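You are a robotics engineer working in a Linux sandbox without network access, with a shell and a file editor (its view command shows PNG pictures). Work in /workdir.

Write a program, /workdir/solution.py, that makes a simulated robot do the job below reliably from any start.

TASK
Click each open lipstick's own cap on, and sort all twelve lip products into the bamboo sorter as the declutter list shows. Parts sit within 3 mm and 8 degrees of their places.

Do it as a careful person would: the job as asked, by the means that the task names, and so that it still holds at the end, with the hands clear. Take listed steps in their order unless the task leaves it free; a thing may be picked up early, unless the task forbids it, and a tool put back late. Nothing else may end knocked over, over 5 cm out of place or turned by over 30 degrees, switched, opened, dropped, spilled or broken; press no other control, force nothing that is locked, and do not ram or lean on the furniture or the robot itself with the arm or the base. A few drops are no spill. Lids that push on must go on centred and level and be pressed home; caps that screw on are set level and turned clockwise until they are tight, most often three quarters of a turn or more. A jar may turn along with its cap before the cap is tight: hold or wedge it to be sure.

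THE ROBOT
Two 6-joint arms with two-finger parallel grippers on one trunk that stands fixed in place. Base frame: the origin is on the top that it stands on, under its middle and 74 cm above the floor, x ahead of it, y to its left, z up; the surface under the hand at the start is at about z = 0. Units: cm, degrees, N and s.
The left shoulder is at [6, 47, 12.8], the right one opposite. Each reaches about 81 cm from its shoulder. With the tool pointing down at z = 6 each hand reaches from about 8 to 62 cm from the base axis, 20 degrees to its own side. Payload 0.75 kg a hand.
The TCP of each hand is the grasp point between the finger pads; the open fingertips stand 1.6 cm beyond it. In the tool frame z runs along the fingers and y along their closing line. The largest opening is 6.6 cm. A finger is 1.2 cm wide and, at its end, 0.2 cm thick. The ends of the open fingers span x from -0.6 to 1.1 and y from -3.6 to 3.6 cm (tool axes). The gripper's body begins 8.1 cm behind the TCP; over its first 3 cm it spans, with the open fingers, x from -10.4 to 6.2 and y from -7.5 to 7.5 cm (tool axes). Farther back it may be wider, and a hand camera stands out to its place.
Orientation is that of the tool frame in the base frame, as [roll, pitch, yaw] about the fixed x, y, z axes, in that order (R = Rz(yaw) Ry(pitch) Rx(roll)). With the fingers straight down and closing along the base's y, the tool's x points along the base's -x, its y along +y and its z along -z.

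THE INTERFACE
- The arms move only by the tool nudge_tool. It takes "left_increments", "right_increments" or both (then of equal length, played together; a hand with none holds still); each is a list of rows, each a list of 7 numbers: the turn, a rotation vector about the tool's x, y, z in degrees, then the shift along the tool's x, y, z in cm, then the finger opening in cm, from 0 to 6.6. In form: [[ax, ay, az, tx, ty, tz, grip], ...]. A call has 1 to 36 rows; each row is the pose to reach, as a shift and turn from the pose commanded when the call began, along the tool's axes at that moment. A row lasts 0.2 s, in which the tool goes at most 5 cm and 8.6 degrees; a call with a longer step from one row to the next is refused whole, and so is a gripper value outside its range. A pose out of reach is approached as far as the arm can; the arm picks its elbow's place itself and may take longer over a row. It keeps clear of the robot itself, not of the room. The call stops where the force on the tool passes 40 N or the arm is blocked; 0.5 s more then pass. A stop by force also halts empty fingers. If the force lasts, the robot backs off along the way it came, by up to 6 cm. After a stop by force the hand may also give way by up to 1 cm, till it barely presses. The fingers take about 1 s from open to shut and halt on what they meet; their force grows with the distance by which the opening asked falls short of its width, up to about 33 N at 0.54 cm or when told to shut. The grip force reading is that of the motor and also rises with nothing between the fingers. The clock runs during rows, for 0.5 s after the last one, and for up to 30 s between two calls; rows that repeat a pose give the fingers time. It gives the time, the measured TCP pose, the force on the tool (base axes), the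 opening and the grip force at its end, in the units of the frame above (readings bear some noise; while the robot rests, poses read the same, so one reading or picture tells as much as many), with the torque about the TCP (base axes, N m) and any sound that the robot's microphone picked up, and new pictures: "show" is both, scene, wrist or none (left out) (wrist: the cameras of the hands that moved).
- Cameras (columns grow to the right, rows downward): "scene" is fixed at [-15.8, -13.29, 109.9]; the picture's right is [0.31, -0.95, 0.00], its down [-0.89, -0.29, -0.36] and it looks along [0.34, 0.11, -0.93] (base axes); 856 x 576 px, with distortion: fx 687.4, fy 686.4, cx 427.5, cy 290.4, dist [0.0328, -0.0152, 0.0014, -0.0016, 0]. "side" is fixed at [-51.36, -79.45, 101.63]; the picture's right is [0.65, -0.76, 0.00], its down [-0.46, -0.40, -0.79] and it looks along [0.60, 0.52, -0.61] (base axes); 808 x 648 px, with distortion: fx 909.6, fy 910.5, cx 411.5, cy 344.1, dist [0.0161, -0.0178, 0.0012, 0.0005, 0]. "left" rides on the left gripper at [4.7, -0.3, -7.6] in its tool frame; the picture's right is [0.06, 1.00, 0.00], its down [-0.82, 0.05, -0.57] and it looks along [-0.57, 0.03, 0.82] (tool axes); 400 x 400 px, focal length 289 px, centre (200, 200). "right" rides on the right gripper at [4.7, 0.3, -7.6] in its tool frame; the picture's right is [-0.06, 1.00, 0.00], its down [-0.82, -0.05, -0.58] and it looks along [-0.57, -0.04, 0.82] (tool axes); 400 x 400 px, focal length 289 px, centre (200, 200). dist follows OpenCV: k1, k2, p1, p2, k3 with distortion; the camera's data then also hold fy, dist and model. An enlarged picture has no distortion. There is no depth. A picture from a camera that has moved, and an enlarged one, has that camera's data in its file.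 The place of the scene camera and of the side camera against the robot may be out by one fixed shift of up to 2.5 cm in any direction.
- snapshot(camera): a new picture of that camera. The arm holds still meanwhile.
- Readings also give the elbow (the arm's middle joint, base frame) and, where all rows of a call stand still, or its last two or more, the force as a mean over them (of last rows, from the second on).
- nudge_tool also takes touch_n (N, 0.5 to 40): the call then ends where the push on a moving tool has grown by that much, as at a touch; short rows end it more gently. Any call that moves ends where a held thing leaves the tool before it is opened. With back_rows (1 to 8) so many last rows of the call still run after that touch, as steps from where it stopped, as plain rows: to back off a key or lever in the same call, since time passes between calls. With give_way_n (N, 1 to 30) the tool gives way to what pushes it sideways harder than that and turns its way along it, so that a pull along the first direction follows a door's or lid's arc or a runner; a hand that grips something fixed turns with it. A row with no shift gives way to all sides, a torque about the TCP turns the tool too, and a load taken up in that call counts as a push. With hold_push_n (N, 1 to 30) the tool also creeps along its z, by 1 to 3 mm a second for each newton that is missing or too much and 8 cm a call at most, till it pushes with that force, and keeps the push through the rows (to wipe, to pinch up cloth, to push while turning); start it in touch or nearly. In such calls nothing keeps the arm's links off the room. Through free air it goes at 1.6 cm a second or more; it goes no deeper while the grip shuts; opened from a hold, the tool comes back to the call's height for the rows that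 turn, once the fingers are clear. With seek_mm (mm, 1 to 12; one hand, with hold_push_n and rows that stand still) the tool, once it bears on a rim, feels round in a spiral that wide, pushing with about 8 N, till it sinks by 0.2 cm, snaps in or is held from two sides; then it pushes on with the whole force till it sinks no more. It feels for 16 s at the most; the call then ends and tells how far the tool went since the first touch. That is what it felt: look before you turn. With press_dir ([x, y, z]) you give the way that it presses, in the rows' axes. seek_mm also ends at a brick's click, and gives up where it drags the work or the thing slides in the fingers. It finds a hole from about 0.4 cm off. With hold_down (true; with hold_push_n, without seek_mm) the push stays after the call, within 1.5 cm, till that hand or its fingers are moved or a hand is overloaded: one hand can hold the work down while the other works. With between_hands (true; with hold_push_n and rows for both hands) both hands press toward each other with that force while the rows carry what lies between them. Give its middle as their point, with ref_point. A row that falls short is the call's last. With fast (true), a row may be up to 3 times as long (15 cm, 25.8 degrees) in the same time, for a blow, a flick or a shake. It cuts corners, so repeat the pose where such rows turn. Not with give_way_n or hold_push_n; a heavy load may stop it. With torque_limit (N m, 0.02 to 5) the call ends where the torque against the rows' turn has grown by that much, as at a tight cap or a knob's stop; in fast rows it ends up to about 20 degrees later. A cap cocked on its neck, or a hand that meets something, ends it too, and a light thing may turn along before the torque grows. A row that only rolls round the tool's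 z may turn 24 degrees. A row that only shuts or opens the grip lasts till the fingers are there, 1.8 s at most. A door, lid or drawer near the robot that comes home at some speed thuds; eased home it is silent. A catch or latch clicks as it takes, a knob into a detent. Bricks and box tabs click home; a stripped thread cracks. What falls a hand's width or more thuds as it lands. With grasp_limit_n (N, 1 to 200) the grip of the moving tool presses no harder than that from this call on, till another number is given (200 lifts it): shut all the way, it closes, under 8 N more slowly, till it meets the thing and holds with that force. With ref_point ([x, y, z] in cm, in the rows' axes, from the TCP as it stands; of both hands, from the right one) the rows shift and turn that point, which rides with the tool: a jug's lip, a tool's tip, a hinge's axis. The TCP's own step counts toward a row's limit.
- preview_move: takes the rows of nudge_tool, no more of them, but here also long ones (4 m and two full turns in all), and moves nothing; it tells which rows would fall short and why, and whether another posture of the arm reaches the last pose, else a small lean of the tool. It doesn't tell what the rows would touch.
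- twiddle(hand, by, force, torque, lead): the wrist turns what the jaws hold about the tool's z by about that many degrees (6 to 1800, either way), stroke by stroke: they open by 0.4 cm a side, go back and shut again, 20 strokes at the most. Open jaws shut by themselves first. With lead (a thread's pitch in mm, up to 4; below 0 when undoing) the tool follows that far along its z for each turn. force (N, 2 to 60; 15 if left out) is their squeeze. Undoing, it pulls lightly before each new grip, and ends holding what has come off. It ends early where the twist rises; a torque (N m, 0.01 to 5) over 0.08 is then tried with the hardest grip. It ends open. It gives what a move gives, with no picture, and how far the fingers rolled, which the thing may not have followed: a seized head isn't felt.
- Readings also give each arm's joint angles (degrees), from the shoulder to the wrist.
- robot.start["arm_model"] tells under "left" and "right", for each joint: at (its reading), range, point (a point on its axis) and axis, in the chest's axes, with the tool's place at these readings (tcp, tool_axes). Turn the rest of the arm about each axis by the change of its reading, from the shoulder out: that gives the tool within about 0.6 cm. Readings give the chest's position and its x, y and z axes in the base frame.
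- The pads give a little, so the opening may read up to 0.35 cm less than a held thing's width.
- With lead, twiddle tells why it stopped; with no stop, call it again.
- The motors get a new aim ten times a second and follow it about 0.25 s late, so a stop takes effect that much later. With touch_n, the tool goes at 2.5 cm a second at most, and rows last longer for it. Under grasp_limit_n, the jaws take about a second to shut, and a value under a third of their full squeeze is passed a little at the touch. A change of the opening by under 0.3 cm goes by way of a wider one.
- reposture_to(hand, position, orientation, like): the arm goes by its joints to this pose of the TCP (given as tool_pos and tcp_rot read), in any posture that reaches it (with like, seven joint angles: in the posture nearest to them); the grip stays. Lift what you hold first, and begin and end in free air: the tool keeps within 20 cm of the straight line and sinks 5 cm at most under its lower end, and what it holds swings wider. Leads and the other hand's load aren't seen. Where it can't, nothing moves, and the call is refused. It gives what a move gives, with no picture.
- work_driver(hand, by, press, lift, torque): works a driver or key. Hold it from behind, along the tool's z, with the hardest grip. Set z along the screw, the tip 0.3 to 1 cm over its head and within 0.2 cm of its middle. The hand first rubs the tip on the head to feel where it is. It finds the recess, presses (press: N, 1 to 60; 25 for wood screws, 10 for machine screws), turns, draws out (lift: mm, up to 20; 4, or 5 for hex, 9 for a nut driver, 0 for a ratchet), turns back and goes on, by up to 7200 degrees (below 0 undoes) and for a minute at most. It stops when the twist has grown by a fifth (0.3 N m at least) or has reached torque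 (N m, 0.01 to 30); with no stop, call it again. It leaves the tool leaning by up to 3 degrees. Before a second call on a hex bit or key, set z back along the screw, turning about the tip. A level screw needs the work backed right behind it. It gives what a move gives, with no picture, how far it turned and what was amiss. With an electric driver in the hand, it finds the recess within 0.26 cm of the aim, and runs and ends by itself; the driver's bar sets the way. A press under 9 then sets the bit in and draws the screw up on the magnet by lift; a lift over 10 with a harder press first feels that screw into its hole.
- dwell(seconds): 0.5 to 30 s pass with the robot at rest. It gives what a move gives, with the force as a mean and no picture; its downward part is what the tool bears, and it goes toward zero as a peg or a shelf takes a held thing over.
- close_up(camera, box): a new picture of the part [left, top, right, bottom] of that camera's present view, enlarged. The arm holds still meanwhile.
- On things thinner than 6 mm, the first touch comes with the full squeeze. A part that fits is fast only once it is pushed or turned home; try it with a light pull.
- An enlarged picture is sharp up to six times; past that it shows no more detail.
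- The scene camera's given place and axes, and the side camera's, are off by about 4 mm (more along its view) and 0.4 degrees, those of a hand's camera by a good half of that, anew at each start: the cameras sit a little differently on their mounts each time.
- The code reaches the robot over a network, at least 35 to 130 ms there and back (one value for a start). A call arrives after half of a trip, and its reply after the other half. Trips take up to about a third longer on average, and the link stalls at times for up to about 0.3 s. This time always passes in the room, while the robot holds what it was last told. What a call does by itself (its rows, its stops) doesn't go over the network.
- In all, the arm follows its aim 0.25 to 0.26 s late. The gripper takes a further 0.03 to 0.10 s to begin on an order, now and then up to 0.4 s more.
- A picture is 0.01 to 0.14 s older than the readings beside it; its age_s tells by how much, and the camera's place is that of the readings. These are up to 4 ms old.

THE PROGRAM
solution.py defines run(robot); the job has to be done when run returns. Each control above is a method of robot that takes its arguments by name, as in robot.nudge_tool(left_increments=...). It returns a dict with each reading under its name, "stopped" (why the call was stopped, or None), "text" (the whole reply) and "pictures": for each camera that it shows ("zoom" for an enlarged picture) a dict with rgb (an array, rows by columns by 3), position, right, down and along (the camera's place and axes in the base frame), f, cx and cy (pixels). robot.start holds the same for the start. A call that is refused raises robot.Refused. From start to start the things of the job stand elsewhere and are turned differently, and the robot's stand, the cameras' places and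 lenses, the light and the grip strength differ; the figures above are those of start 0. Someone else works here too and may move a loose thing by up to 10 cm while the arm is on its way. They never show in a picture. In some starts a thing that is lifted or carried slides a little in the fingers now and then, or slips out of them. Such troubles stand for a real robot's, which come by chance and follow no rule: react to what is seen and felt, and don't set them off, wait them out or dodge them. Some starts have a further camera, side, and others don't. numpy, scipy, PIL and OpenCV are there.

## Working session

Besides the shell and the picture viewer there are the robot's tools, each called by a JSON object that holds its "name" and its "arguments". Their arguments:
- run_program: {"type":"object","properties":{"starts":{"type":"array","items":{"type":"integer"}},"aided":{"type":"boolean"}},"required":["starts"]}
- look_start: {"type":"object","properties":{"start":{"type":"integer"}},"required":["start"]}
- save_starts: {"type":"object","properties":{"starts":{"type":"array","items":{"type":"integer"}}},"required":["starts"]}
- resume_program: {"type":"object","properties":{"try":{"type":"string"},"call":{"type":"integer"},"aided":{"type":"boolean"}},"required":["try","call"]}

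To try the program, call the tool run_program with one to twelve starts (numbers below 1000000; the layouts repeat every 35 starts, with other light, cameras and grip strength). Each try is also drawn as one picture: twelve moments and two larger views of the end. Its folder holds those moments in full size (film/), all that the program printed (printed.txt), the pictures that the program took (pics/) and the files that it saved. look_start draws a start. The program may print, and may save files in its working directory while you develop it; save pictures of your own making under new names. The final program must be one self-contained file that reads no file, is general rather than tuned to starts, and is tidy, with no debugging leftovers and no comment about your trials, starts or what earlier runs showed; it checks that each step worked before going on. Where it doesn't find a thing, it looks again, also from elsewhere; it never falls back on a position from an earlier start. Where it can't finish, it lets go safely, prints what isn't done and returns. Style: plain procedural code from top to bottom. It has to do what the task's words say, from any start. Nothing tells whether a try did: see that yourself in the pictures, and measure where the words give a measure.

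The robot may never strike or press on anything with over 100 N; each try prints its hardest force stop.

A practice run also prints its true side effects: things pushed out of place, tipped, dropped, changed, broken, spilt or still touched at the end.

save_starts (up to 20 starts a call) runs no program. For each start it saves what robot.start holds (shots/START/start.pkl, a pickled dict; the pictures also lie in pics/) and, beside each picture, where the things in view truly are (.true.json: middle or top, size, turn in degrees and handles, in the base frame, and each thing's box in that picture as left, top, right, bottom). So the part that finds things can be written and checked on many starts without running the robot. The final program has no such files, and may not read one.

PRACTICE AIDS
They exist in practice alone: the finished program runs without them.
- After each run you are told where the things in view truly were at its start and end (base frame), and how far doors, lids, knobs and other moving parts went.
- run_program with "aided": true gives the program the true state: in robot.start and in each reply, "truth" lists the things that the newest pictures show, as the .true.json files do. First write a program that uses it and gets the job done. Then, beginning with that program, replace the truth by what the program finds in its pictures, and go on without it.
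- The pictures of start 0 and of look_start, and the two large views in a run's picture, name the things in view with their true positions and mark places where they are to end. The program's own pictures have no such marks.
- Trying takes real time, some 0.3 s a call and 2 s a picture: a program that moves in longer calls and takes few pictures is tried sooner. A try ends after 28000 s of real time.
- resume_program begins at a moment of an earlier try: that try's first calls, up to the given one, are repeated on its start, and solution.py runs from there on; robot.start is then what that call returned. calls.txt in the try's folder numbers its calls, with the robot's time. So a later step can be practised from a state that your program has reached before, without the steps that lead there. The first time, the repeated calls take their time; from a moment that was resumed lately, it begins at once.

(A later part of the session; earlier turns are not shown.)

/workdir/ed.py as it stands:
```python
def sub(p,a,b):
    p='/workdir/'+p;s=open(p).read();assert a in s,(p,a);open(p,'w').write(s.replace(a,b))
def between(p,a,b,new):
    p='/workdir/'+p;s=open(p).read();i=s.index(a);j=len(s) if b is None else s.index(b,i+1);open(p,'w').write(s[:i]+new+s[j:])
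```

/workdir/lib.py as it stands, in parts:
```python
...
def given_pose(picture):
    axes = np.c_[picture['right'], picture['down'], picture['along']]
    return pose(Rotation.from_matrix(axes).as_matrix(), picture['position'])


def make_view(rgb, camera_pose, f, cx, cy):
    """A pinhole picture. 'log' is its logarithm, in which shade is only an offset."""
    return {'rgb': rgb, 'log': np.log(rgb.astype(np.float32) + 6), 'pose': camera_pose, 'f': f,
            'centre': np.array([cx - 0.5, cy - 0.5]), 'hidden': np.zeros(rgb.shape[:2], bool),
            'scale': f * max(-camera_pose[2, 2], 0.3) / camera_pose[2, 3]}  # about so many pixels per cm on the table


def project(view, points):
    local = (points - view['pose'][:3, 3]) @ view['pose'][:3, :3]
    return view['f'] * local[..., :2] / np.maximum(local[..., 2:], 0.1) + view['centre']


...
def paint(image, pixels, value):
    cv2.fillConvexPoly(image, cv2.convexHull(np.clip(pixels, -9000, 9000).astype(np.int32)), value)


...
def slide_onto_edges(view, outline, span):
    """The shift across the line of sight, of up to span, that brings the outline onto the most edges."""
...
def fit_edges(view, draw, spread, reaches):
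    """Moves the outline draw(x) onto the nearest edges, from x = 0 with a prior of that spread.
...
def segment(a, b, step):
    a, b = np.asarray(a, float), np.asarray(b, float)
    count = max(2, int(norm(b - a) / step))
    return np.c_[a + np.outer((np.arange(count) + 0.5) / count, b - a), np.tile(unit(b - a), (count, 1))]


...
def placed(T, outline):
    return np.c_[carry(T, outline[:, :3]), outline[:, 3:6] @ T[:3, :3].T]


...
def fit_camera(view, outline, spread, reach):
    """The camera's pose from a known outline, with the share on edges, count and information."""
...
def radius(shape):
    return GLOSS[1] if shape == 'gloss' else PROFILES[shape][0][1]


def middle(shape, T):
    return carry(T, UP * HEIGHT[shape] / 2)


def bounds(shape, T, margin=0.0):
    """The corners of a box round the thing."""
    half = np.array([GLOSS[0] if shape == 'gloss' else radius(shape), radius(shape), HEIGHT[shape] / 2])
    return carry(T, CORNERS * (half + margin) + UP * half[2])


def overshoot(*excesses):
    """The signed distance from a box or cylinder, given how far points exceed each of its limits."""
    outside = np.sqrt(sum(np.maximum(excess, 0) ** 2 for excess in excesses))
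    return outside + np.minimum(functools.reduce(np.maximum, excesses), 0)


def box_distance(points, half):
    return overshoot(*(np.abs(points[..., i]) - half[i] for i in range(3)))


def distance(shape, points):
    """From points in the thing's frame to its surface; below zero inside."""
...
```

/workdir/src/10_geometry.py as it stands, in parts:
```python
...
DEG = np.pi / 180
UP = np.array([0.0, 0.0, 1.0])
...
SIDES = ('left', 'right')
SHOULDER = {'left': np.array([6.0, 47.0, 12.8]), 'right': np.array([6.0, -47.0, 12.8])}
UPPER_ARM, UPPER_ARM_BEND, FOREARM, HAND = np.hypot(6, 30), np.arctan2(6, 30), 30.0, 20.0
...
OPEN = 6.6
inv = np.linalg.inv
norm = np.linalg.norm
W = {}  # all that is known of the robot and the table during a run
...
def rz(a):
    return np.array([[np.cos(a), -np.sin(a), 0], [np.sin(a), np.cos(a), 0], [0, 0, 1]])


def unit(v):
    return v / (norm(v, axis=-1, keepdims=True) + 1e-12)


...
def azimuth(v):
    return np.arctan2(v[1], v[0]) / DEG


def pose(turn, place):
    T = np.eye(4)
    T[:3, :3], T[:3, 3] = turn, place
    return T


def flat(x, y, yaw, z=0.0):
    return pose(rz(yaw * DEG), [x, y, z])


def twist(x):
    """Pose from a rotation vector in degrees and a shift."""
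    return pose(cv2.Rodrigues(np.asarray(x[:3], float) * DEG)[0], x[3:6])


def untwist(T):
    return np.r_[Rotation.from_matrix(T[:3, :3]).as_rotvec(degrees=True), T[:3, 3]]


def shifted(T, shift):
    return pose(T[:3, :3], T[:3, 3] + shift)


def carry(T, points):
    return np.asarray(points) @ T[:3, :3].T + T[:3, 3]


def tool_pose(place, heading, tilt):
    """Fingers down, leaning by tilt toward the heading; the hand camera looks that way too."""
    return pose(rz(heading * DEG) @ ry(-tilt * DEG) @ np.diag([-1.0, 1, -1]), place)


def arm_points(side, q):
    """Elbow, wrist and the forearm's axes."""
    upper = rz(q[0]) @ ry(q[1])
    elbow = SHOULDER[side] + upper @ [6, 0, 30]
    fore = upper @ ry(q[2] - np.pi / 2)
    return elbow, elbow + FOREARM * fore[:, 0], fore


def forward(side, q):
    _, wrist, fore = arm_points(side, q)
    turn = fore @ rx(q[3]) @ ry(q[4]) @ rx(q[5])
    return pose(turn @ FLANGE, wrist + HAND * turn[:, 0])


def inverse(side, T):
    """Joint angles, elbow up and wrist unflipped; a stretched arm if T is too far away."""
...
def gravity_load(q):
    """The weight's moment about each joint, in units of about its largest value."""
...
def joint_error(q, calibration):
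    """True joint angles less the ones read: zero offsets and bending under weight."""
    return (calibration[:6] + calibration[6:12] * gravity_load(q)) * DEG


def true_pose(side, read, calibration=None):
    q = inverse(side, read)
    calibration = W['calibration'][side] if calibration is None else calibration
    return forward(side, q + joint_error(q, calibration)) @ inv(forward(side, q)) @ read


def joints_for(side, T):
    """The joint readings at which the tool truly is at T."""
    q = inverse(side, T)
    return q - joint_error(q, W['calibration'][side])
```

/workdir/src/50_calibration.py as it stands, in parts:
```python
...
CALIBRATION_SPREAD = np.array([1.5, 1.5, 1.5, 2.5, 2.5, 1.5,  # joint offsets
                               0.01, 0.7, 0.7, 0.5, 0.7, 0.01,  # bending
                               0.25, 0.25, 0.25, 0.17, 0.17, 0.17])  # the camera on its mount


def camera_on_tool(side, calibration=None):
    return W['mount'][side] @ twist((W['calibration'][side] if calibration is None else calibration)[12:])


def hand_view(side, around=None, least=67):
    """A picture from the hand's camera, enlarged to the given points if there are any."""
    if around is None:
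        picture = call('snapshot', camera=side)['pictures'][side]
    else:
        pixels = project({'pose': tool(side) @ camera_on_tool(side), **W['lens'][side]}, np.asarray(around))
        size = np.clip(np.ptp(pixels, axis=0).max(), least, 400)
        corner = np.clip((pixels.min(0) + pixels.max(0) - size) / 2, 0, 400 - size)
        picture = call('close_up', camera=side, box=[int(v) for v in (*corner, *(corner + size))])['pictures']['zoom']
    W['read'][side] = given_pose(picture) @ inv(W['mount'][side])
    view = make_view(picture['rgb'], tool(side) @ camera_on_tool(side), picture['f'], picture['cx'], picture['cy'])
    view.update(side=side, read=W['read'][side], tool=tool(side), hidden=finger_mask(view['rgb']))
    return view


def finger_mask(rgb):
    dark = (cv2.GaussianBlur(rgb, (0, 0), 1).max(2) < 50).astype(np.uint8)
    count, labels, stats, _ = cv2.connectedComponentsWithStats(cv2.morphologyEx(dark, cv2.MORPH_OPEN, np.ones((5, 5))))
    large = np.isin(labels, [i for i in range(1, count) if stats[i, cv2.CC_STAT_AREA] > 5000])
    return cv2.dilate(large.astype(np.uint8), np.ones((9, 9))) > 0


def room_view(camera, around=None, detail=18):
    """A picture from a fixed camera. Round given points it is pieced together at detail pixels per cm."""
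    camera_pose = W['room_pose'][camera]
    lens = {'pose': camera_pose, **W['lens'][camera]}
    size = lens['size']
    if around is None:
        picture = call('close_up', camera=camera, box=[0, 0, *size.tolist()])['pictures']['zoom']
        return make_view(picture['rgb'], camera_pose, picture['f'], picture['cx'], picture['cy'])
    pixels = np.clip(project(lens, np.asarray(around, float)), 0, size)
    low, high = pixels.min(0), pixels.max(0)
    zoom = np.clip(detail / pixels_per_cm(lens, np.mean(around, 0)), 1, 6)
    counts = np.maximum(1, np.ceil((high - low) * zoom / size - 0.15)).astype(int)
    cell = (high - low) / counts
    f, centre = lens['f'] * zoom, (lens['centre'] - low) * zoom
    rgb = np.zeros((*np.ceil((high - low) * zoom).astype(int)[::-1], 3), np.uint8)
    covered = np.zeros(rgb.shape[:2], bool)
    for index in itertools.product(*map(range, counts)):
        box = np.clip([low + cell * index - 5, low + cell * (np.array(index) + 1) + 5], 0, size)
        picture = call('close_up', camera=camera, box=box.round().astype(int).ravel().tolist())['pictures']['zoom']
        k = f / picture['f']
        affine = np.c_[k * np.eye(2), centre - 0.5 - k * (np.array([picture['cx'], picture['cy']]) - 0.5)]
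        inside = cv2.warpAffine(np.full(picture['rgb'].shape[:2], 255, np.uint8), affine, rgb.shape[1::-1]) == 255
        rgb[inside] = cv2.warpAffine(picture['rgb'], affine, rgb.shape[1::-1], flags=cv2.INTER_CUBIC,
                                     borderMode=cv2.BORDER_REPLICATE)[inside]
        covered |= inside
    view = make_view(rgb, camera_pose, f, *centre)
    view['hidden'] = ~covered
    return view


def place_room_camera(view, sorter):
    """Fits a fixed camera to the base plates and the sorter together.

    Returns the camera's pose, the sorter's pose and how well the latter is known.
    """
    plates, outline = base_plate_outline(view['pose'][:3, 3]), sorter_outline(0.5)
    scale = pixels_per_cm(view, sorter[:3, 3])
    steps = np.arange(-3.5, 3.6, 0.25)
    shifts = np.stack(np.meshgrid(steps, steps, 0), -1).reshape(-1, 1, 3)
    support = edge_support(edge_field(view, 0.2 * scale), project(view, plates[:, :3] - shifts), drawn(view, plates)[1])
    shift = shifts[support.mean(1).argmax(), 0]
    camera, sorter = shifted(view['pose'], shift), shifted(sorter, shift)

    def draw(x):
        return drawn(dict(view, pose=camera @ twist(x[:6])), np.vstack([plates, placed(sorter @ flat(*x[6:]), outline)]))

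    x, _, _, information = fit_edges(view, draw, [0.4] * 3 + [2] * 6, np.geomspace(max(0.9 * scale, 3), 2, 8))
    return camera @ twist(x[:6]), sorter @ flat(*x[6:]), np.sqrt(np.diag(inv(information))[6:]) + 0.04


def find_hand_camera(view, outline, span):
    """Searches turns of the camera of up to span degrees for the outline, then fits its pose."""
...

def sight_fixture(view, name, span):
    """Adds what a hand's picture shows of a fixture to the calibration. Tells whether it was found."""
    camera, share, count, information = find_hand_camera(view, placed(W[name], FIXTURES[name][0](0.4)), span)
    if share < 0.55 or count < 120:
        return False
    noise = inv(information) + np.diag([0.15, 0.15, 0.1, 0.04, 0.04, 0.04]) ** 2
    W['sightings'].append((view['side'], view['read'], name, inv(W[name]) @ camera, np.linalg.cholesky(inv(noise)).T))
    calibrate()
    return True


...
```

View /workdir/start0/pics/000_side.png

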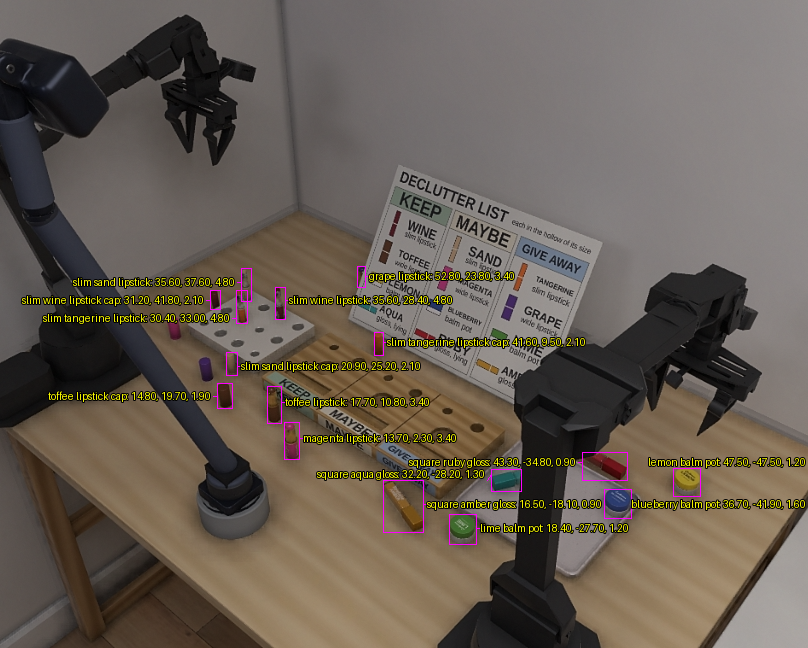

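```bash
cd /workdir; python3 - <<'E'
from ed import *
between('src/20_motion.py','def call(name',None,'''class Setback(Exception):
    """A step did not work out."""


def call(name, **arguments):
    """Calls the robot and keeps the readings of its reply."""
    return remember(getattr(W['robot'], name)(**arguments))


def remember(reply):
    for side in SIDES:
        if side + '_tool_pos' in reply:
            turn = Rotation.from_euler('xyz', reply[side + '_tcp_rot'], degrees=True).as_matrix()
            W['read'][side] = pose(turn, reply[side + '_tool_pos'])
            W['width'][side] = reply[side + '_gripper_width']
    return reply


def tool(side):
    return true_pose(side, W['read'][side])


def joints(side):
    return inverse(side, W['read'][side])


def sag(q):
    """How far the joints hang below their command."""
    return (gravity_load(q) * [0, 0.72, 0, 0.5, 0.5, 0] + [0, 0, 0.05, 0, 0, 0]) * DEG


def friction(q):
    """How far the joints trail behind their command."""
    return np.array([0.17, 0.1 + 0.6 * abs(gravity_load(q)[1]), 0.45, 0.2, 0.3, 0.3]) * DEG


def play(side, aims, step=4.5, hold=1, **options):
    """Commands the tool through these poses, as the arm reads them, and returns the last reply."""
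    path, last = [], W['aim'][side]
    for aim in aims:
        change = untwist(inv(last) @ aim)
        count = int(np.ceil(max(norm(change[:3]) / 7.5, norm(change[3:]) / step, 1e-6)))
        path += [last @ twist(change * (i + 1) / count) for i in range(count)]
        last = aim
    path += [last] * hold
    for first in range(0, len(path), 36):
        part = path[first:first + 36]
        rows = [[*untwist(inv(W['aim'][side]) @ T).tolist(), W['opening'][side]] for T in part]
        reply = call('nudge_tool', **{side + '_increments': rows}, **options)
        W['aim'][side] = part[-1]
        behind = untwist(inv(W['read'][side]) @ part[-1])
        if reply['stopped'] or norm(behind[:3]) > 7 or norm(behind[3:]) > 4.5:
            anchor(side)
            raise Setback(f"the {side} arm was held up ({reply['stopped']})")
    return reply


def anchor(side):
    """Makes the commanded pose known, by ordering the arm to stay where it is."""
    q = joints(side)
    aim = forward(side, q - sag(q))
    angles = Rotation.from_matrix(aim[:3, :3]).as_euler('xyz', degrees=True)
    try:
        call('reposture_to', hand=side, position=aim[:3, 3].tolist(), orientation=angles.tolist())
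    except W['robot'].Refused:
        aim = W['read'][side]
    W['aim'][side] = aim


def set_opening(side, opening, **options):
    W['opening'][side] = float(np.clip(opening, 0, OPEN))
    return play(side, [W['aim'][side]], **options)


def straight(start, end, step=1.5):
    """Poses along a straight line, without the first."""
    change = untwist(inv(start) @ end)
    count = int(np.ceil(max(norm(change[:3]) / 5, norm(change[3:]) / step, 1e-6)))
    return [start @ twist(change * (i + 1) / count) for i in range(count)]


def joint_path(side, stations):
    """Joint readings, one to a row, that lead the tool from where it is through these true poses."""
    path = [joints(side)]
    for T in stations:
        start, change = path[-1], joints_for(side, T) - path[-1]
        count = int(np.ceil(max((np.abs(change) / DEG / [3, 3, 4, 6, 6, 6.5]).max(), 1e-6)))
        path += [start + change * (i + 1) / count for i in range(count)]
    return np.array(path)


def swing(side, stations):
    """Goes through true tool poses, with the command leading by the joints' sag and friction."""
    path = joint_path(side, stations)
    lead = inverse(side, W['aim'][side]) - path[0]
    direction, aims = np.clip((lead + sag(path[0])) / friction(path[0]), -1, 1), []
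    for last, q in zip(path, path[1:]):
        direction = np.clip(direction + (q - last) / (0.08 * DEG), -1, 1)
        aims.append(forward(side, q - sag(q) + friction(q) * direction))
    return play(side, aims)


def lift(side, height):
    swing(side, straight(tool(side), shifted(tool(side), height * UP), 0.8))


def offset_from(side, point, goal):
    """From a point that rides on the tool to its goal."""
    return goal - carry(tool(side), point)


def sink(side, point, goal, depth):
    """One step down that also steers the point over the goal.

    The arm is only exact in pure shifts that never lead up, as its joints stick when they reverse.
    """
    shift = offset_from(side, point, goal)
    shift[2] = -depth
    return play(side, [shifted(W['aim'][side], shift)], step=1.0)


def close_in(side, point, goal, tolerance):
    """Brings the point down onto the goal, in ever smaller steps. Tells whether it got within the tolerance."""
    for _ in range(14):
        offset = offset_from(side, point, goal)
        height, aside = -offset[2], norm(offset[:2])
        if height < 0.15 and aside < tolerance:
            return True
        depth = height if height < 0.45 and aside < tolerance else 0.6 * height if aside < 0.15 * height + tolerance else 0.35 * height
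        sink(side, point, goal, np.clip(depth, 0, 2.5))
    return norm(offset_from(side, point, goal)[:2]) < 2 * tolerance
''')
E
cat > src/60_planning.py <<'E'


# ---------------------------------------------------------------------------
# Planning: where the hands fit and what the arms reach
# ---------------------------------------------------------------------------

GRIP = np.array([0.35, 0.0, 1.0])  # the tool's point that is set on a thing's axis
GRIP_DEPTH = {'open slim': 5.0, 'open wide': 1.9, 'slim cap': 0.9, 'wide cap': 0.9,  # below the thing's top
              'slim': 1.8, 'wide': 1.5, 'pot': 0.45, 'gloss': 0.3}
FINGER = np.array([[1.6, -0.3, 0.95, 0, 0.3], [-1, -1.3, 1.45, 0.25, 1.35],  # z, then the limits in x and outward
                   [-4.5, -3, 2.8, 0.6, 2.8], [-7.2, -3, 2.8, 0.6, 2.8]])
TRAVEL_HEIGHT = 11.0
LONGEST_SPAN = 59.2  # from shoulder to wrist


def shell(low, high, step):
    """Points on the faces of a box."""
    axes = [np.linspace(a, b, 2 + int((b - a) / step)) for a, b in zip(low, high)]
    grid = np.stack(np.meshgrid(*axes), -1).reshape(-1, 3)
    return grid[((grid == low) | (grid == high)).any(1)]


HAND_BODY = np.vstack([shell((-2.2, -7.8, -10), (2.2, 7.8, -7.2), 1.5), shell((3.3, -1.4, -9.3), (6.4, 1.4, -6.6), 1.5),
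                       shell((-12.3, -2.5, -13.7), (-6, 2.5, -9), 2), shell((-4, -4, -23), (4, 4, -10), 3)])


def finger_section(z, opening):
    x0, x1, y0, y1 = (np.interp(-z, -FINGER[:, 0], FINGER[:, i]) for i in range(1, 5))
    return [(x, opening / 2 + y, z) for x in np.linspace(x0, x1, 4) for y in (y0, y1)]


@functools.cache
def hand_points(opening):
    """Points on the gripper, in the tool's frame."""
    finger = np.vstack([finger_section(z, opening) for z in np.arange(1.6, -7.2, -0.7)])
    return np.vstack([finger, finger * [1, -1, 1], HAND_BODY])


def loaded_hand(side):
    """Points on the gripper and on what it holds."""
    points, held = hand_points(round(W['width'][side], 1)), W['held'][side]
    return np.vstack([points, bounds(held['shape'], held['in_hand'])]) if held else points


def segment_distance(points, a, b):
    along = np.clip((points - a) @ (b - a) / ((b - a) @ (b - a)), 0, 1)
    return norm(points - a - along[:, None] * (b - a), axis=1)


def room_to_furniture(side, T, points):
    """The least distance from the arm, and from these points on its hand, to walls, list, pole and robot."""
    elbow, wrist, _ = arm_points(side, inverse(side, T))
    links = np.linspace(elbow, wrist, 6)

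    def gap(where):
        walls = TABLE[0] + TABLE[1] - carry(inv(W['sorter']), where)[:, :2]
        board = box_distance(carry(inv(W['list'] @ SHEET), where) - [14.85, 0, -0.3], [15.2, 21.3, 0.5])
        return min(walls.min(), board.min(), segment_distance(where, np.zeros(3), np.array([-18, 0, 45])).min() - 5.5)

    own = [segment_distance(points, SHOULDER[side] * [1, 1, 0], SHOULDER[side]).min() - 9.5,
           segment_distance(points, SHOULDER[side], elbow).min() - 5]
    return min(gap(points), gap(links) - 4.5, *own)


def room_to_things(points, spared=()):
    """The least distance from points to the things on the table."""
    least, points = 9.0, points[points[:, 2] < TRAVEL_HEIGHT + 1]
    for thing in W['things']:
        if thing['pose'] is not None and all(thing is not other for other in spared):
            near = points[(np.abs(points - middle(thing['shape'], thing['pose'])) < 6.5).all(1)]
            if len(near):
                least = min(least, distance(thing['shape'], carry(inv(thing['pose']), near)).min())
    return least


def room_to_ground(points):
    """The least distance from points to the table and the fixtures that lie on it."""
    gaps, points = [points[:, 2].min()], points[points[:, 2] < max(6, points[:, 2].min() + 1)]
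    for name, top in (('sorter', SORTER_TOP), ('rack', RACK_TOP)):
        gaps.append(box_distance(carry(inv(W[name]), points), [*FOOTPRINT[name], top]).min())
    x, y, z = np.abs(carry(inv(W['tray']), points)).T
    rim = np.maximum(x - FOOTPRINT['tray'][0], y - FOOTPRINT['tray'][1])
    gaps += [overshoot(np.abs(rim + 0.3) - 0.45, z - TRAY_RIM).min(), overshoot(rim, z - TRAY_FLOOR).min()]
    gaps += [overshoot(norm(points[:, :2] - SHOULDER[side][:2], axis=1) - 11, z - 1).min() for side in SIDES]
    return min(gaps)


def strain(side, T):
    """How awkward a tool pose is for the arm; infinite if it is out of reach."""
    waist, shoulder, elbow, roll, pitch, spin = joints_for(side, T) / DEG
    wrist = T[:3, 3] - HAND * T[:3, 2] - SHOULDER[side]
    if (norm(wrist) > LONGEST_SPAN or norm(wrist[:2]) < 12 or abs(waist) > 120 or not -95 < shoulder < 64
            or not 8 < elbow < 170 or abs(roll) > 105 or not 20 < pitch < 121 or abs(spin) > 165):
        return np.inf
    return (max(0, norm(wrist) - 50) / 8) ** 2 + (roll / 70) ** 2 + (spin / 140) ** 2 + (max(0, 20 - norm(wrist[:2])) / 8) ** 2


def within_reach(side, T):
    """T, drawn toward the shoulder if it is too far from it."""
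    wrist = T[:3, 3] - HAND * T[:3, 2] - SHOULDER[side]
    excess = norm(wrist[:2]) - np.sqrt((LONGEST_SPAN - 0.3) ** 2 - wrist[2] ** 2)
    return shifted(T, -unit(wrist * [1, 1, 0]) * max(0, excess))


def raised(side, T, height):
    """T, lifted till the hand and its load are that far above the table."""
    return within_reach(side, shifted(T, UP * max(0, height - carry(T, loaded_hand(side))[:, 2].min())))


def tucked(side, bearing, reach=27):
    return tool_pose(SHOULDER[side] * [1, 1, 0] + rz(bearing * DEG) @ [reach, 0, 23], bearing, 0)


def route_room(side, stations):
    """The least clearance on the way through these poses; zero if it leaves the arm's reach."""
    least, points = 9.0, loaded_hand(side)
    for q in joint_path(side, stations)[1::2]:
        T = true_pose(side, forward(side, q))
        least = min(least, room_to_furniture(side, T, carry(T, points[::2])))
    return least


def travel(side, goal):
    """Goes up, over the things, and down to the goal."""
    now = tool(side)
    bearings = [azimuth(T[:3, 3] - HAND * T[:3, 2] - SHOULDER[side]) for T in (now, goal)]
    up, over = raised(side, now, TRAVEL_HEIGHT), raised(side, shifted(goal, 1.5 * UP), TRAVEL_HEIGHT)
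    rise, fall = ([within_reach(side, T) for T in line] for line in (straight(now, up), straight(over, goal)))
    inward = [shifted(T, rz(bearing * DEG) @ [-7, 0, 3]) for T, bearing in zip((up, over), bearings)]
    detours = ([], [tucked(side, np.mean(bearings), 36)], inward, [tucked(side, bearing, 34) for bearing in bearings],
               [inward[0], *(tucked(side, bearing, 32) for bearing in bearings), inward[1]])
    best, most = None, -np.inf
    for detour in detours:
        room = route_room(side, [up, *detour, over]) if all(strain(side, T) < np.inf for T in detour) else -np.inf
        if room > most + 0.3 or best is None:
            best, most = detour, room
        if most > 1.8:
            break
    swing(side, [*rise, up, *best, over, over, *fall])


def park(side, bearing=0):
    travel(side, tucked(side, bearing))


def grasp_pose(shape, spin, tilt, slide=0.0):
    """The tool's pose in the frame of a thing that it holds."""
    point = [slide, 0, HEIGHT[shape] - GRIP_DEPTH[shape]]
    return tool_pose(point, spin, tilt) @ pose(np.eye(3), -GRIP)


def approach_opening(shape):
    return round(2 * radius(shape) + 1.4, 1)


def crowding(side, T, opening, spared):
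    """The cost of the hand's being at T and just above, from how near it comes to anything; infinite if it does not fit."""
    points = carry(T, hand_points(opening))
    room = min(room_to_things(points, spared) - 0.3, room_to_ground(points[np.tile(points[:, 2] > points[:, 2].min() + 0.7, 1)]) - 0.25,
               room_to_furniture(side, T, points) - 0.7)
    if room < 0 or room_to_ground(points) < 0.0:
        return np.inf
    above = within_reach(side, shifted(T, 8 * UP))
    room = min(room, room_to_furniture(side, above, carry(above, hand_points(opening))) - 0.7)
    return np.inf if room < 0 else 4 * max(0, 1 - room / 1.2) ** 2


def best_pose(side, poses, opening, spared, headroom=3.0):
    """The cheapest of these tool poses, as (cost, pose). The arm must reach the headroom above it too."""
    best = (np.inf, None)
    costs = [max(strain(side, T), strain(side, shifted(T, headroom * UP))) for T in poses]
    for i in np.argsort(costs):
        if costs[i] >= best[0]:
            break
        best = min(best, (costs[i] + crowding(side, poses[i], opening, spared), poses[i]), key=lambda option: option[0])
    return best
E
python3 - <<'E'
from ed import *
sub('src/60_planning.py',"points[np.tile(points[:, 2] > points[:, 2].min() + 0.7, 1)]","points[points[:, 2] > points[:, 2].min() + 0.7]")
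between('src/50_calibration.py','def camera_on_tool','def room_view','''def camera_on_tool(side, calibration=None):
    return W['mount'][side] @ twist((W['calibration'][side] if calibration is None else calibration)[12:18])


def hand_view(side, around=None, least=67):
    """A picture from the hand's camera, enlarged to the given points if there are any."""
    if around is None:
        picture = call('snapshot', camera=side)['pictures'][side]
    else:
        pixels = project({'pose': tool(side) @ camera_on_tool(side), **W['lens'][side]}, np.asarray(around)).clip(0, 400)
        size = np.clip(np.ptp(pixels, axis=0).max(), least, 400)
        corner = np.clip((pixels.min(0) + pixels.max(0) - size) / 2, 0, 400 - size)
        picture = call('close_up', camera=side, box=[int(v) for v in (*corner, *(corner + size))])['pictures']['zoom']
    W['read'][side] = given_pose(picture) @ inv(W['mount'][side])
    view = make_view(picture['rgb'], tool(side) @ camera_on_tool(side), picture['f'], picture['cx'], picture['cy'])
    view.update(camera=side, read=W['read'][side], tool=tool(side))
    for sign, (near, far) in itertools.product((1, -1), ((1.65, -1), (-1, -4.5))):
        finger = np.vstack([finger_section(z, W['width'][side]) for z in (near, far)]) * [1, sign, 1]
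        hide(view, carry(view['tool'], finger))
    return view


def hide(view, points):
    """Marks the part of the picture that a body with these corners covers."""
    paint(view['hidden'].view(np.uint8), project(view, points), 1)


''')
between('src/50_calibration.py','def sight_fixture',None,'''def finger_outline(opening):
    """The fingers' edges that stand out against the table, in the tool's frame."""
    tip, corner = np.array([-0.14, opening / 2, 1.6]), np.array([0.83, opening / 2, 1.6])
    edges = np.vstack([segment(tip, corner, 0.04), segment(tip, tip + [-1.31, 0.36, -3.6], 0.1),
                       segment(corner + [0, 0.2, 0], corner + [0.53, 1.33, -2.6], 0.1)])
    return np.vstack([edges, edges * [1, -1, 1, 1, -1, 1]])


def add_sighting(side, read, camera, information):
    """Notes where a hand's camera was found: in the room at these readings or, without any, on the tool."""
    noise = inv(information) + np.diag([0.15, 0.15, 0.1, 0.04, 0.04, 0.04]) ** 2
    W['sightings'][side].append((read, camera, np.linalg.cholesky(inv(noise)).T))

    def residuals(calibration):
        out = [calibration / CALIBRATION_SPREAD]
        for read, camera, weight in W['sightings'][side]:
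            carrier = np.eye(4) if read is None else true_pose(side, read, calibration)
            out.append(weight @ untwist(inv(camera) @ carrier @ camera_on_tool(side, calibration)))
        return np.concatenate(out)

    W['calibration'][side] = least_squares(residuals, W['calibration'][side], loss='soft_l1', f_scale=2.5, max_nfev=6).x


def sight_fingers(view):
    side, outline = view['camera'], finger_outline(W['width'][view['camera']])
    view = dict(view, pose=camera_on_tool(side), hidden=np.zeros_like(view['hidden']))
    view['pose'] = shifted(view['pose'], -slide_onto_edges(view, outline, 0.6))
    camera, share, _, information = fit_camera(view, outline, [0.4, 0.4, 0.4, 0.3, 0.3, 0.3], 8)
    if share > 0.5:
        add_sighting(side, None, camera, information / 4)


def sight_fixture(view, name, span):
    """Adds what a hand's picture shows of a fixture to the calibration. Tells whether it was found."""
    camera, share, count, information = find_hand_camera(view, placed(W[name], FIXTURES[name][0](0.4)), span)
    found = share > 0.55 and count > 120
    if found:
        add_sighting(view['camera'], view['read'], camera, information / (1 if name == 'sorter' else 4))
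    return found
''')
sub('src/50_calibration.py',"0.25, 0.25, 0.25, 0.17, 0.17, 0.17])  # the camera on its mount","0.25, 0.25, 0.25, 0.2, 0.2, 0.2,  # the camera on its mount\n                               0.15, 0.15, 0.03])  # the shoulder against the table")
sub('src/50_calibration.py',"""    x, _, _, information = fit_edges(view, draw, [0.4] * 3 + [2] * 6, np.geomspace(max(0.9 * scale, 3), 2, 8))
    return camera @ twist(x[:6]), sorter @ flat(*x[6:]), np.sqrt(np.diag(inv(information))[6:]) + 0.04""","""    x = fit_edges(view, draw, [0.4] * 3 + [2] * 6, np.geomspace(max(0.9 * scale, 3), 2, 8))[0]
    return camera @ twist(x[:6]), sorter @ flat(*x[6:])""")
sub('src/50_calibration.py','''    """Fits a fixed camera to the base plates and the sorter together.

    Returns the camera's pose, the sorter's pose and how well the latter is known.
    """''','''    """Fits a fixed camera to the base plates and the sorter together; returns the poses of camera and sorter."""''')
sub('src/50_calibration.py',"""        return make_view(picture['rgb'], camera_pose, picture['f'], picture['cx'], picture['cy'])""","""        return dict(make_view(picture['rgb'], camera_pose, picture['f'], picture['cx'], picture['cy']), camera=camera)""")
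sub('src/50_calibration.py',"""    view = make_view(rgb, camera_pose, f, *centre)
    view['hidden'] = ~covered
    return view""","""    return dict(make_view(rgb, camera_pose, f, *centre), camera=camera, hidden=~covered)""")
between('src/10_geometry.py','def true_pose',None,'''def true_pose(side, read, calibration=None):
    q = inverse(side, read)
    calibration = W['calibration'][side] if calibration is None else calibration
    return shifted(forward(side, q + joint_error(q, calibration)) @ inv(forward(side, q)) @ read, calibration[18:])


def joints_for(side, T):
    """The joint readings at which the tool truly is at T."""
    q = inverse(side, shifted(T, -W['calibration'][side][18:]))
    return q - joint_error(q, W['calibration'][side])
''')
E
```

```text
(no output)
```

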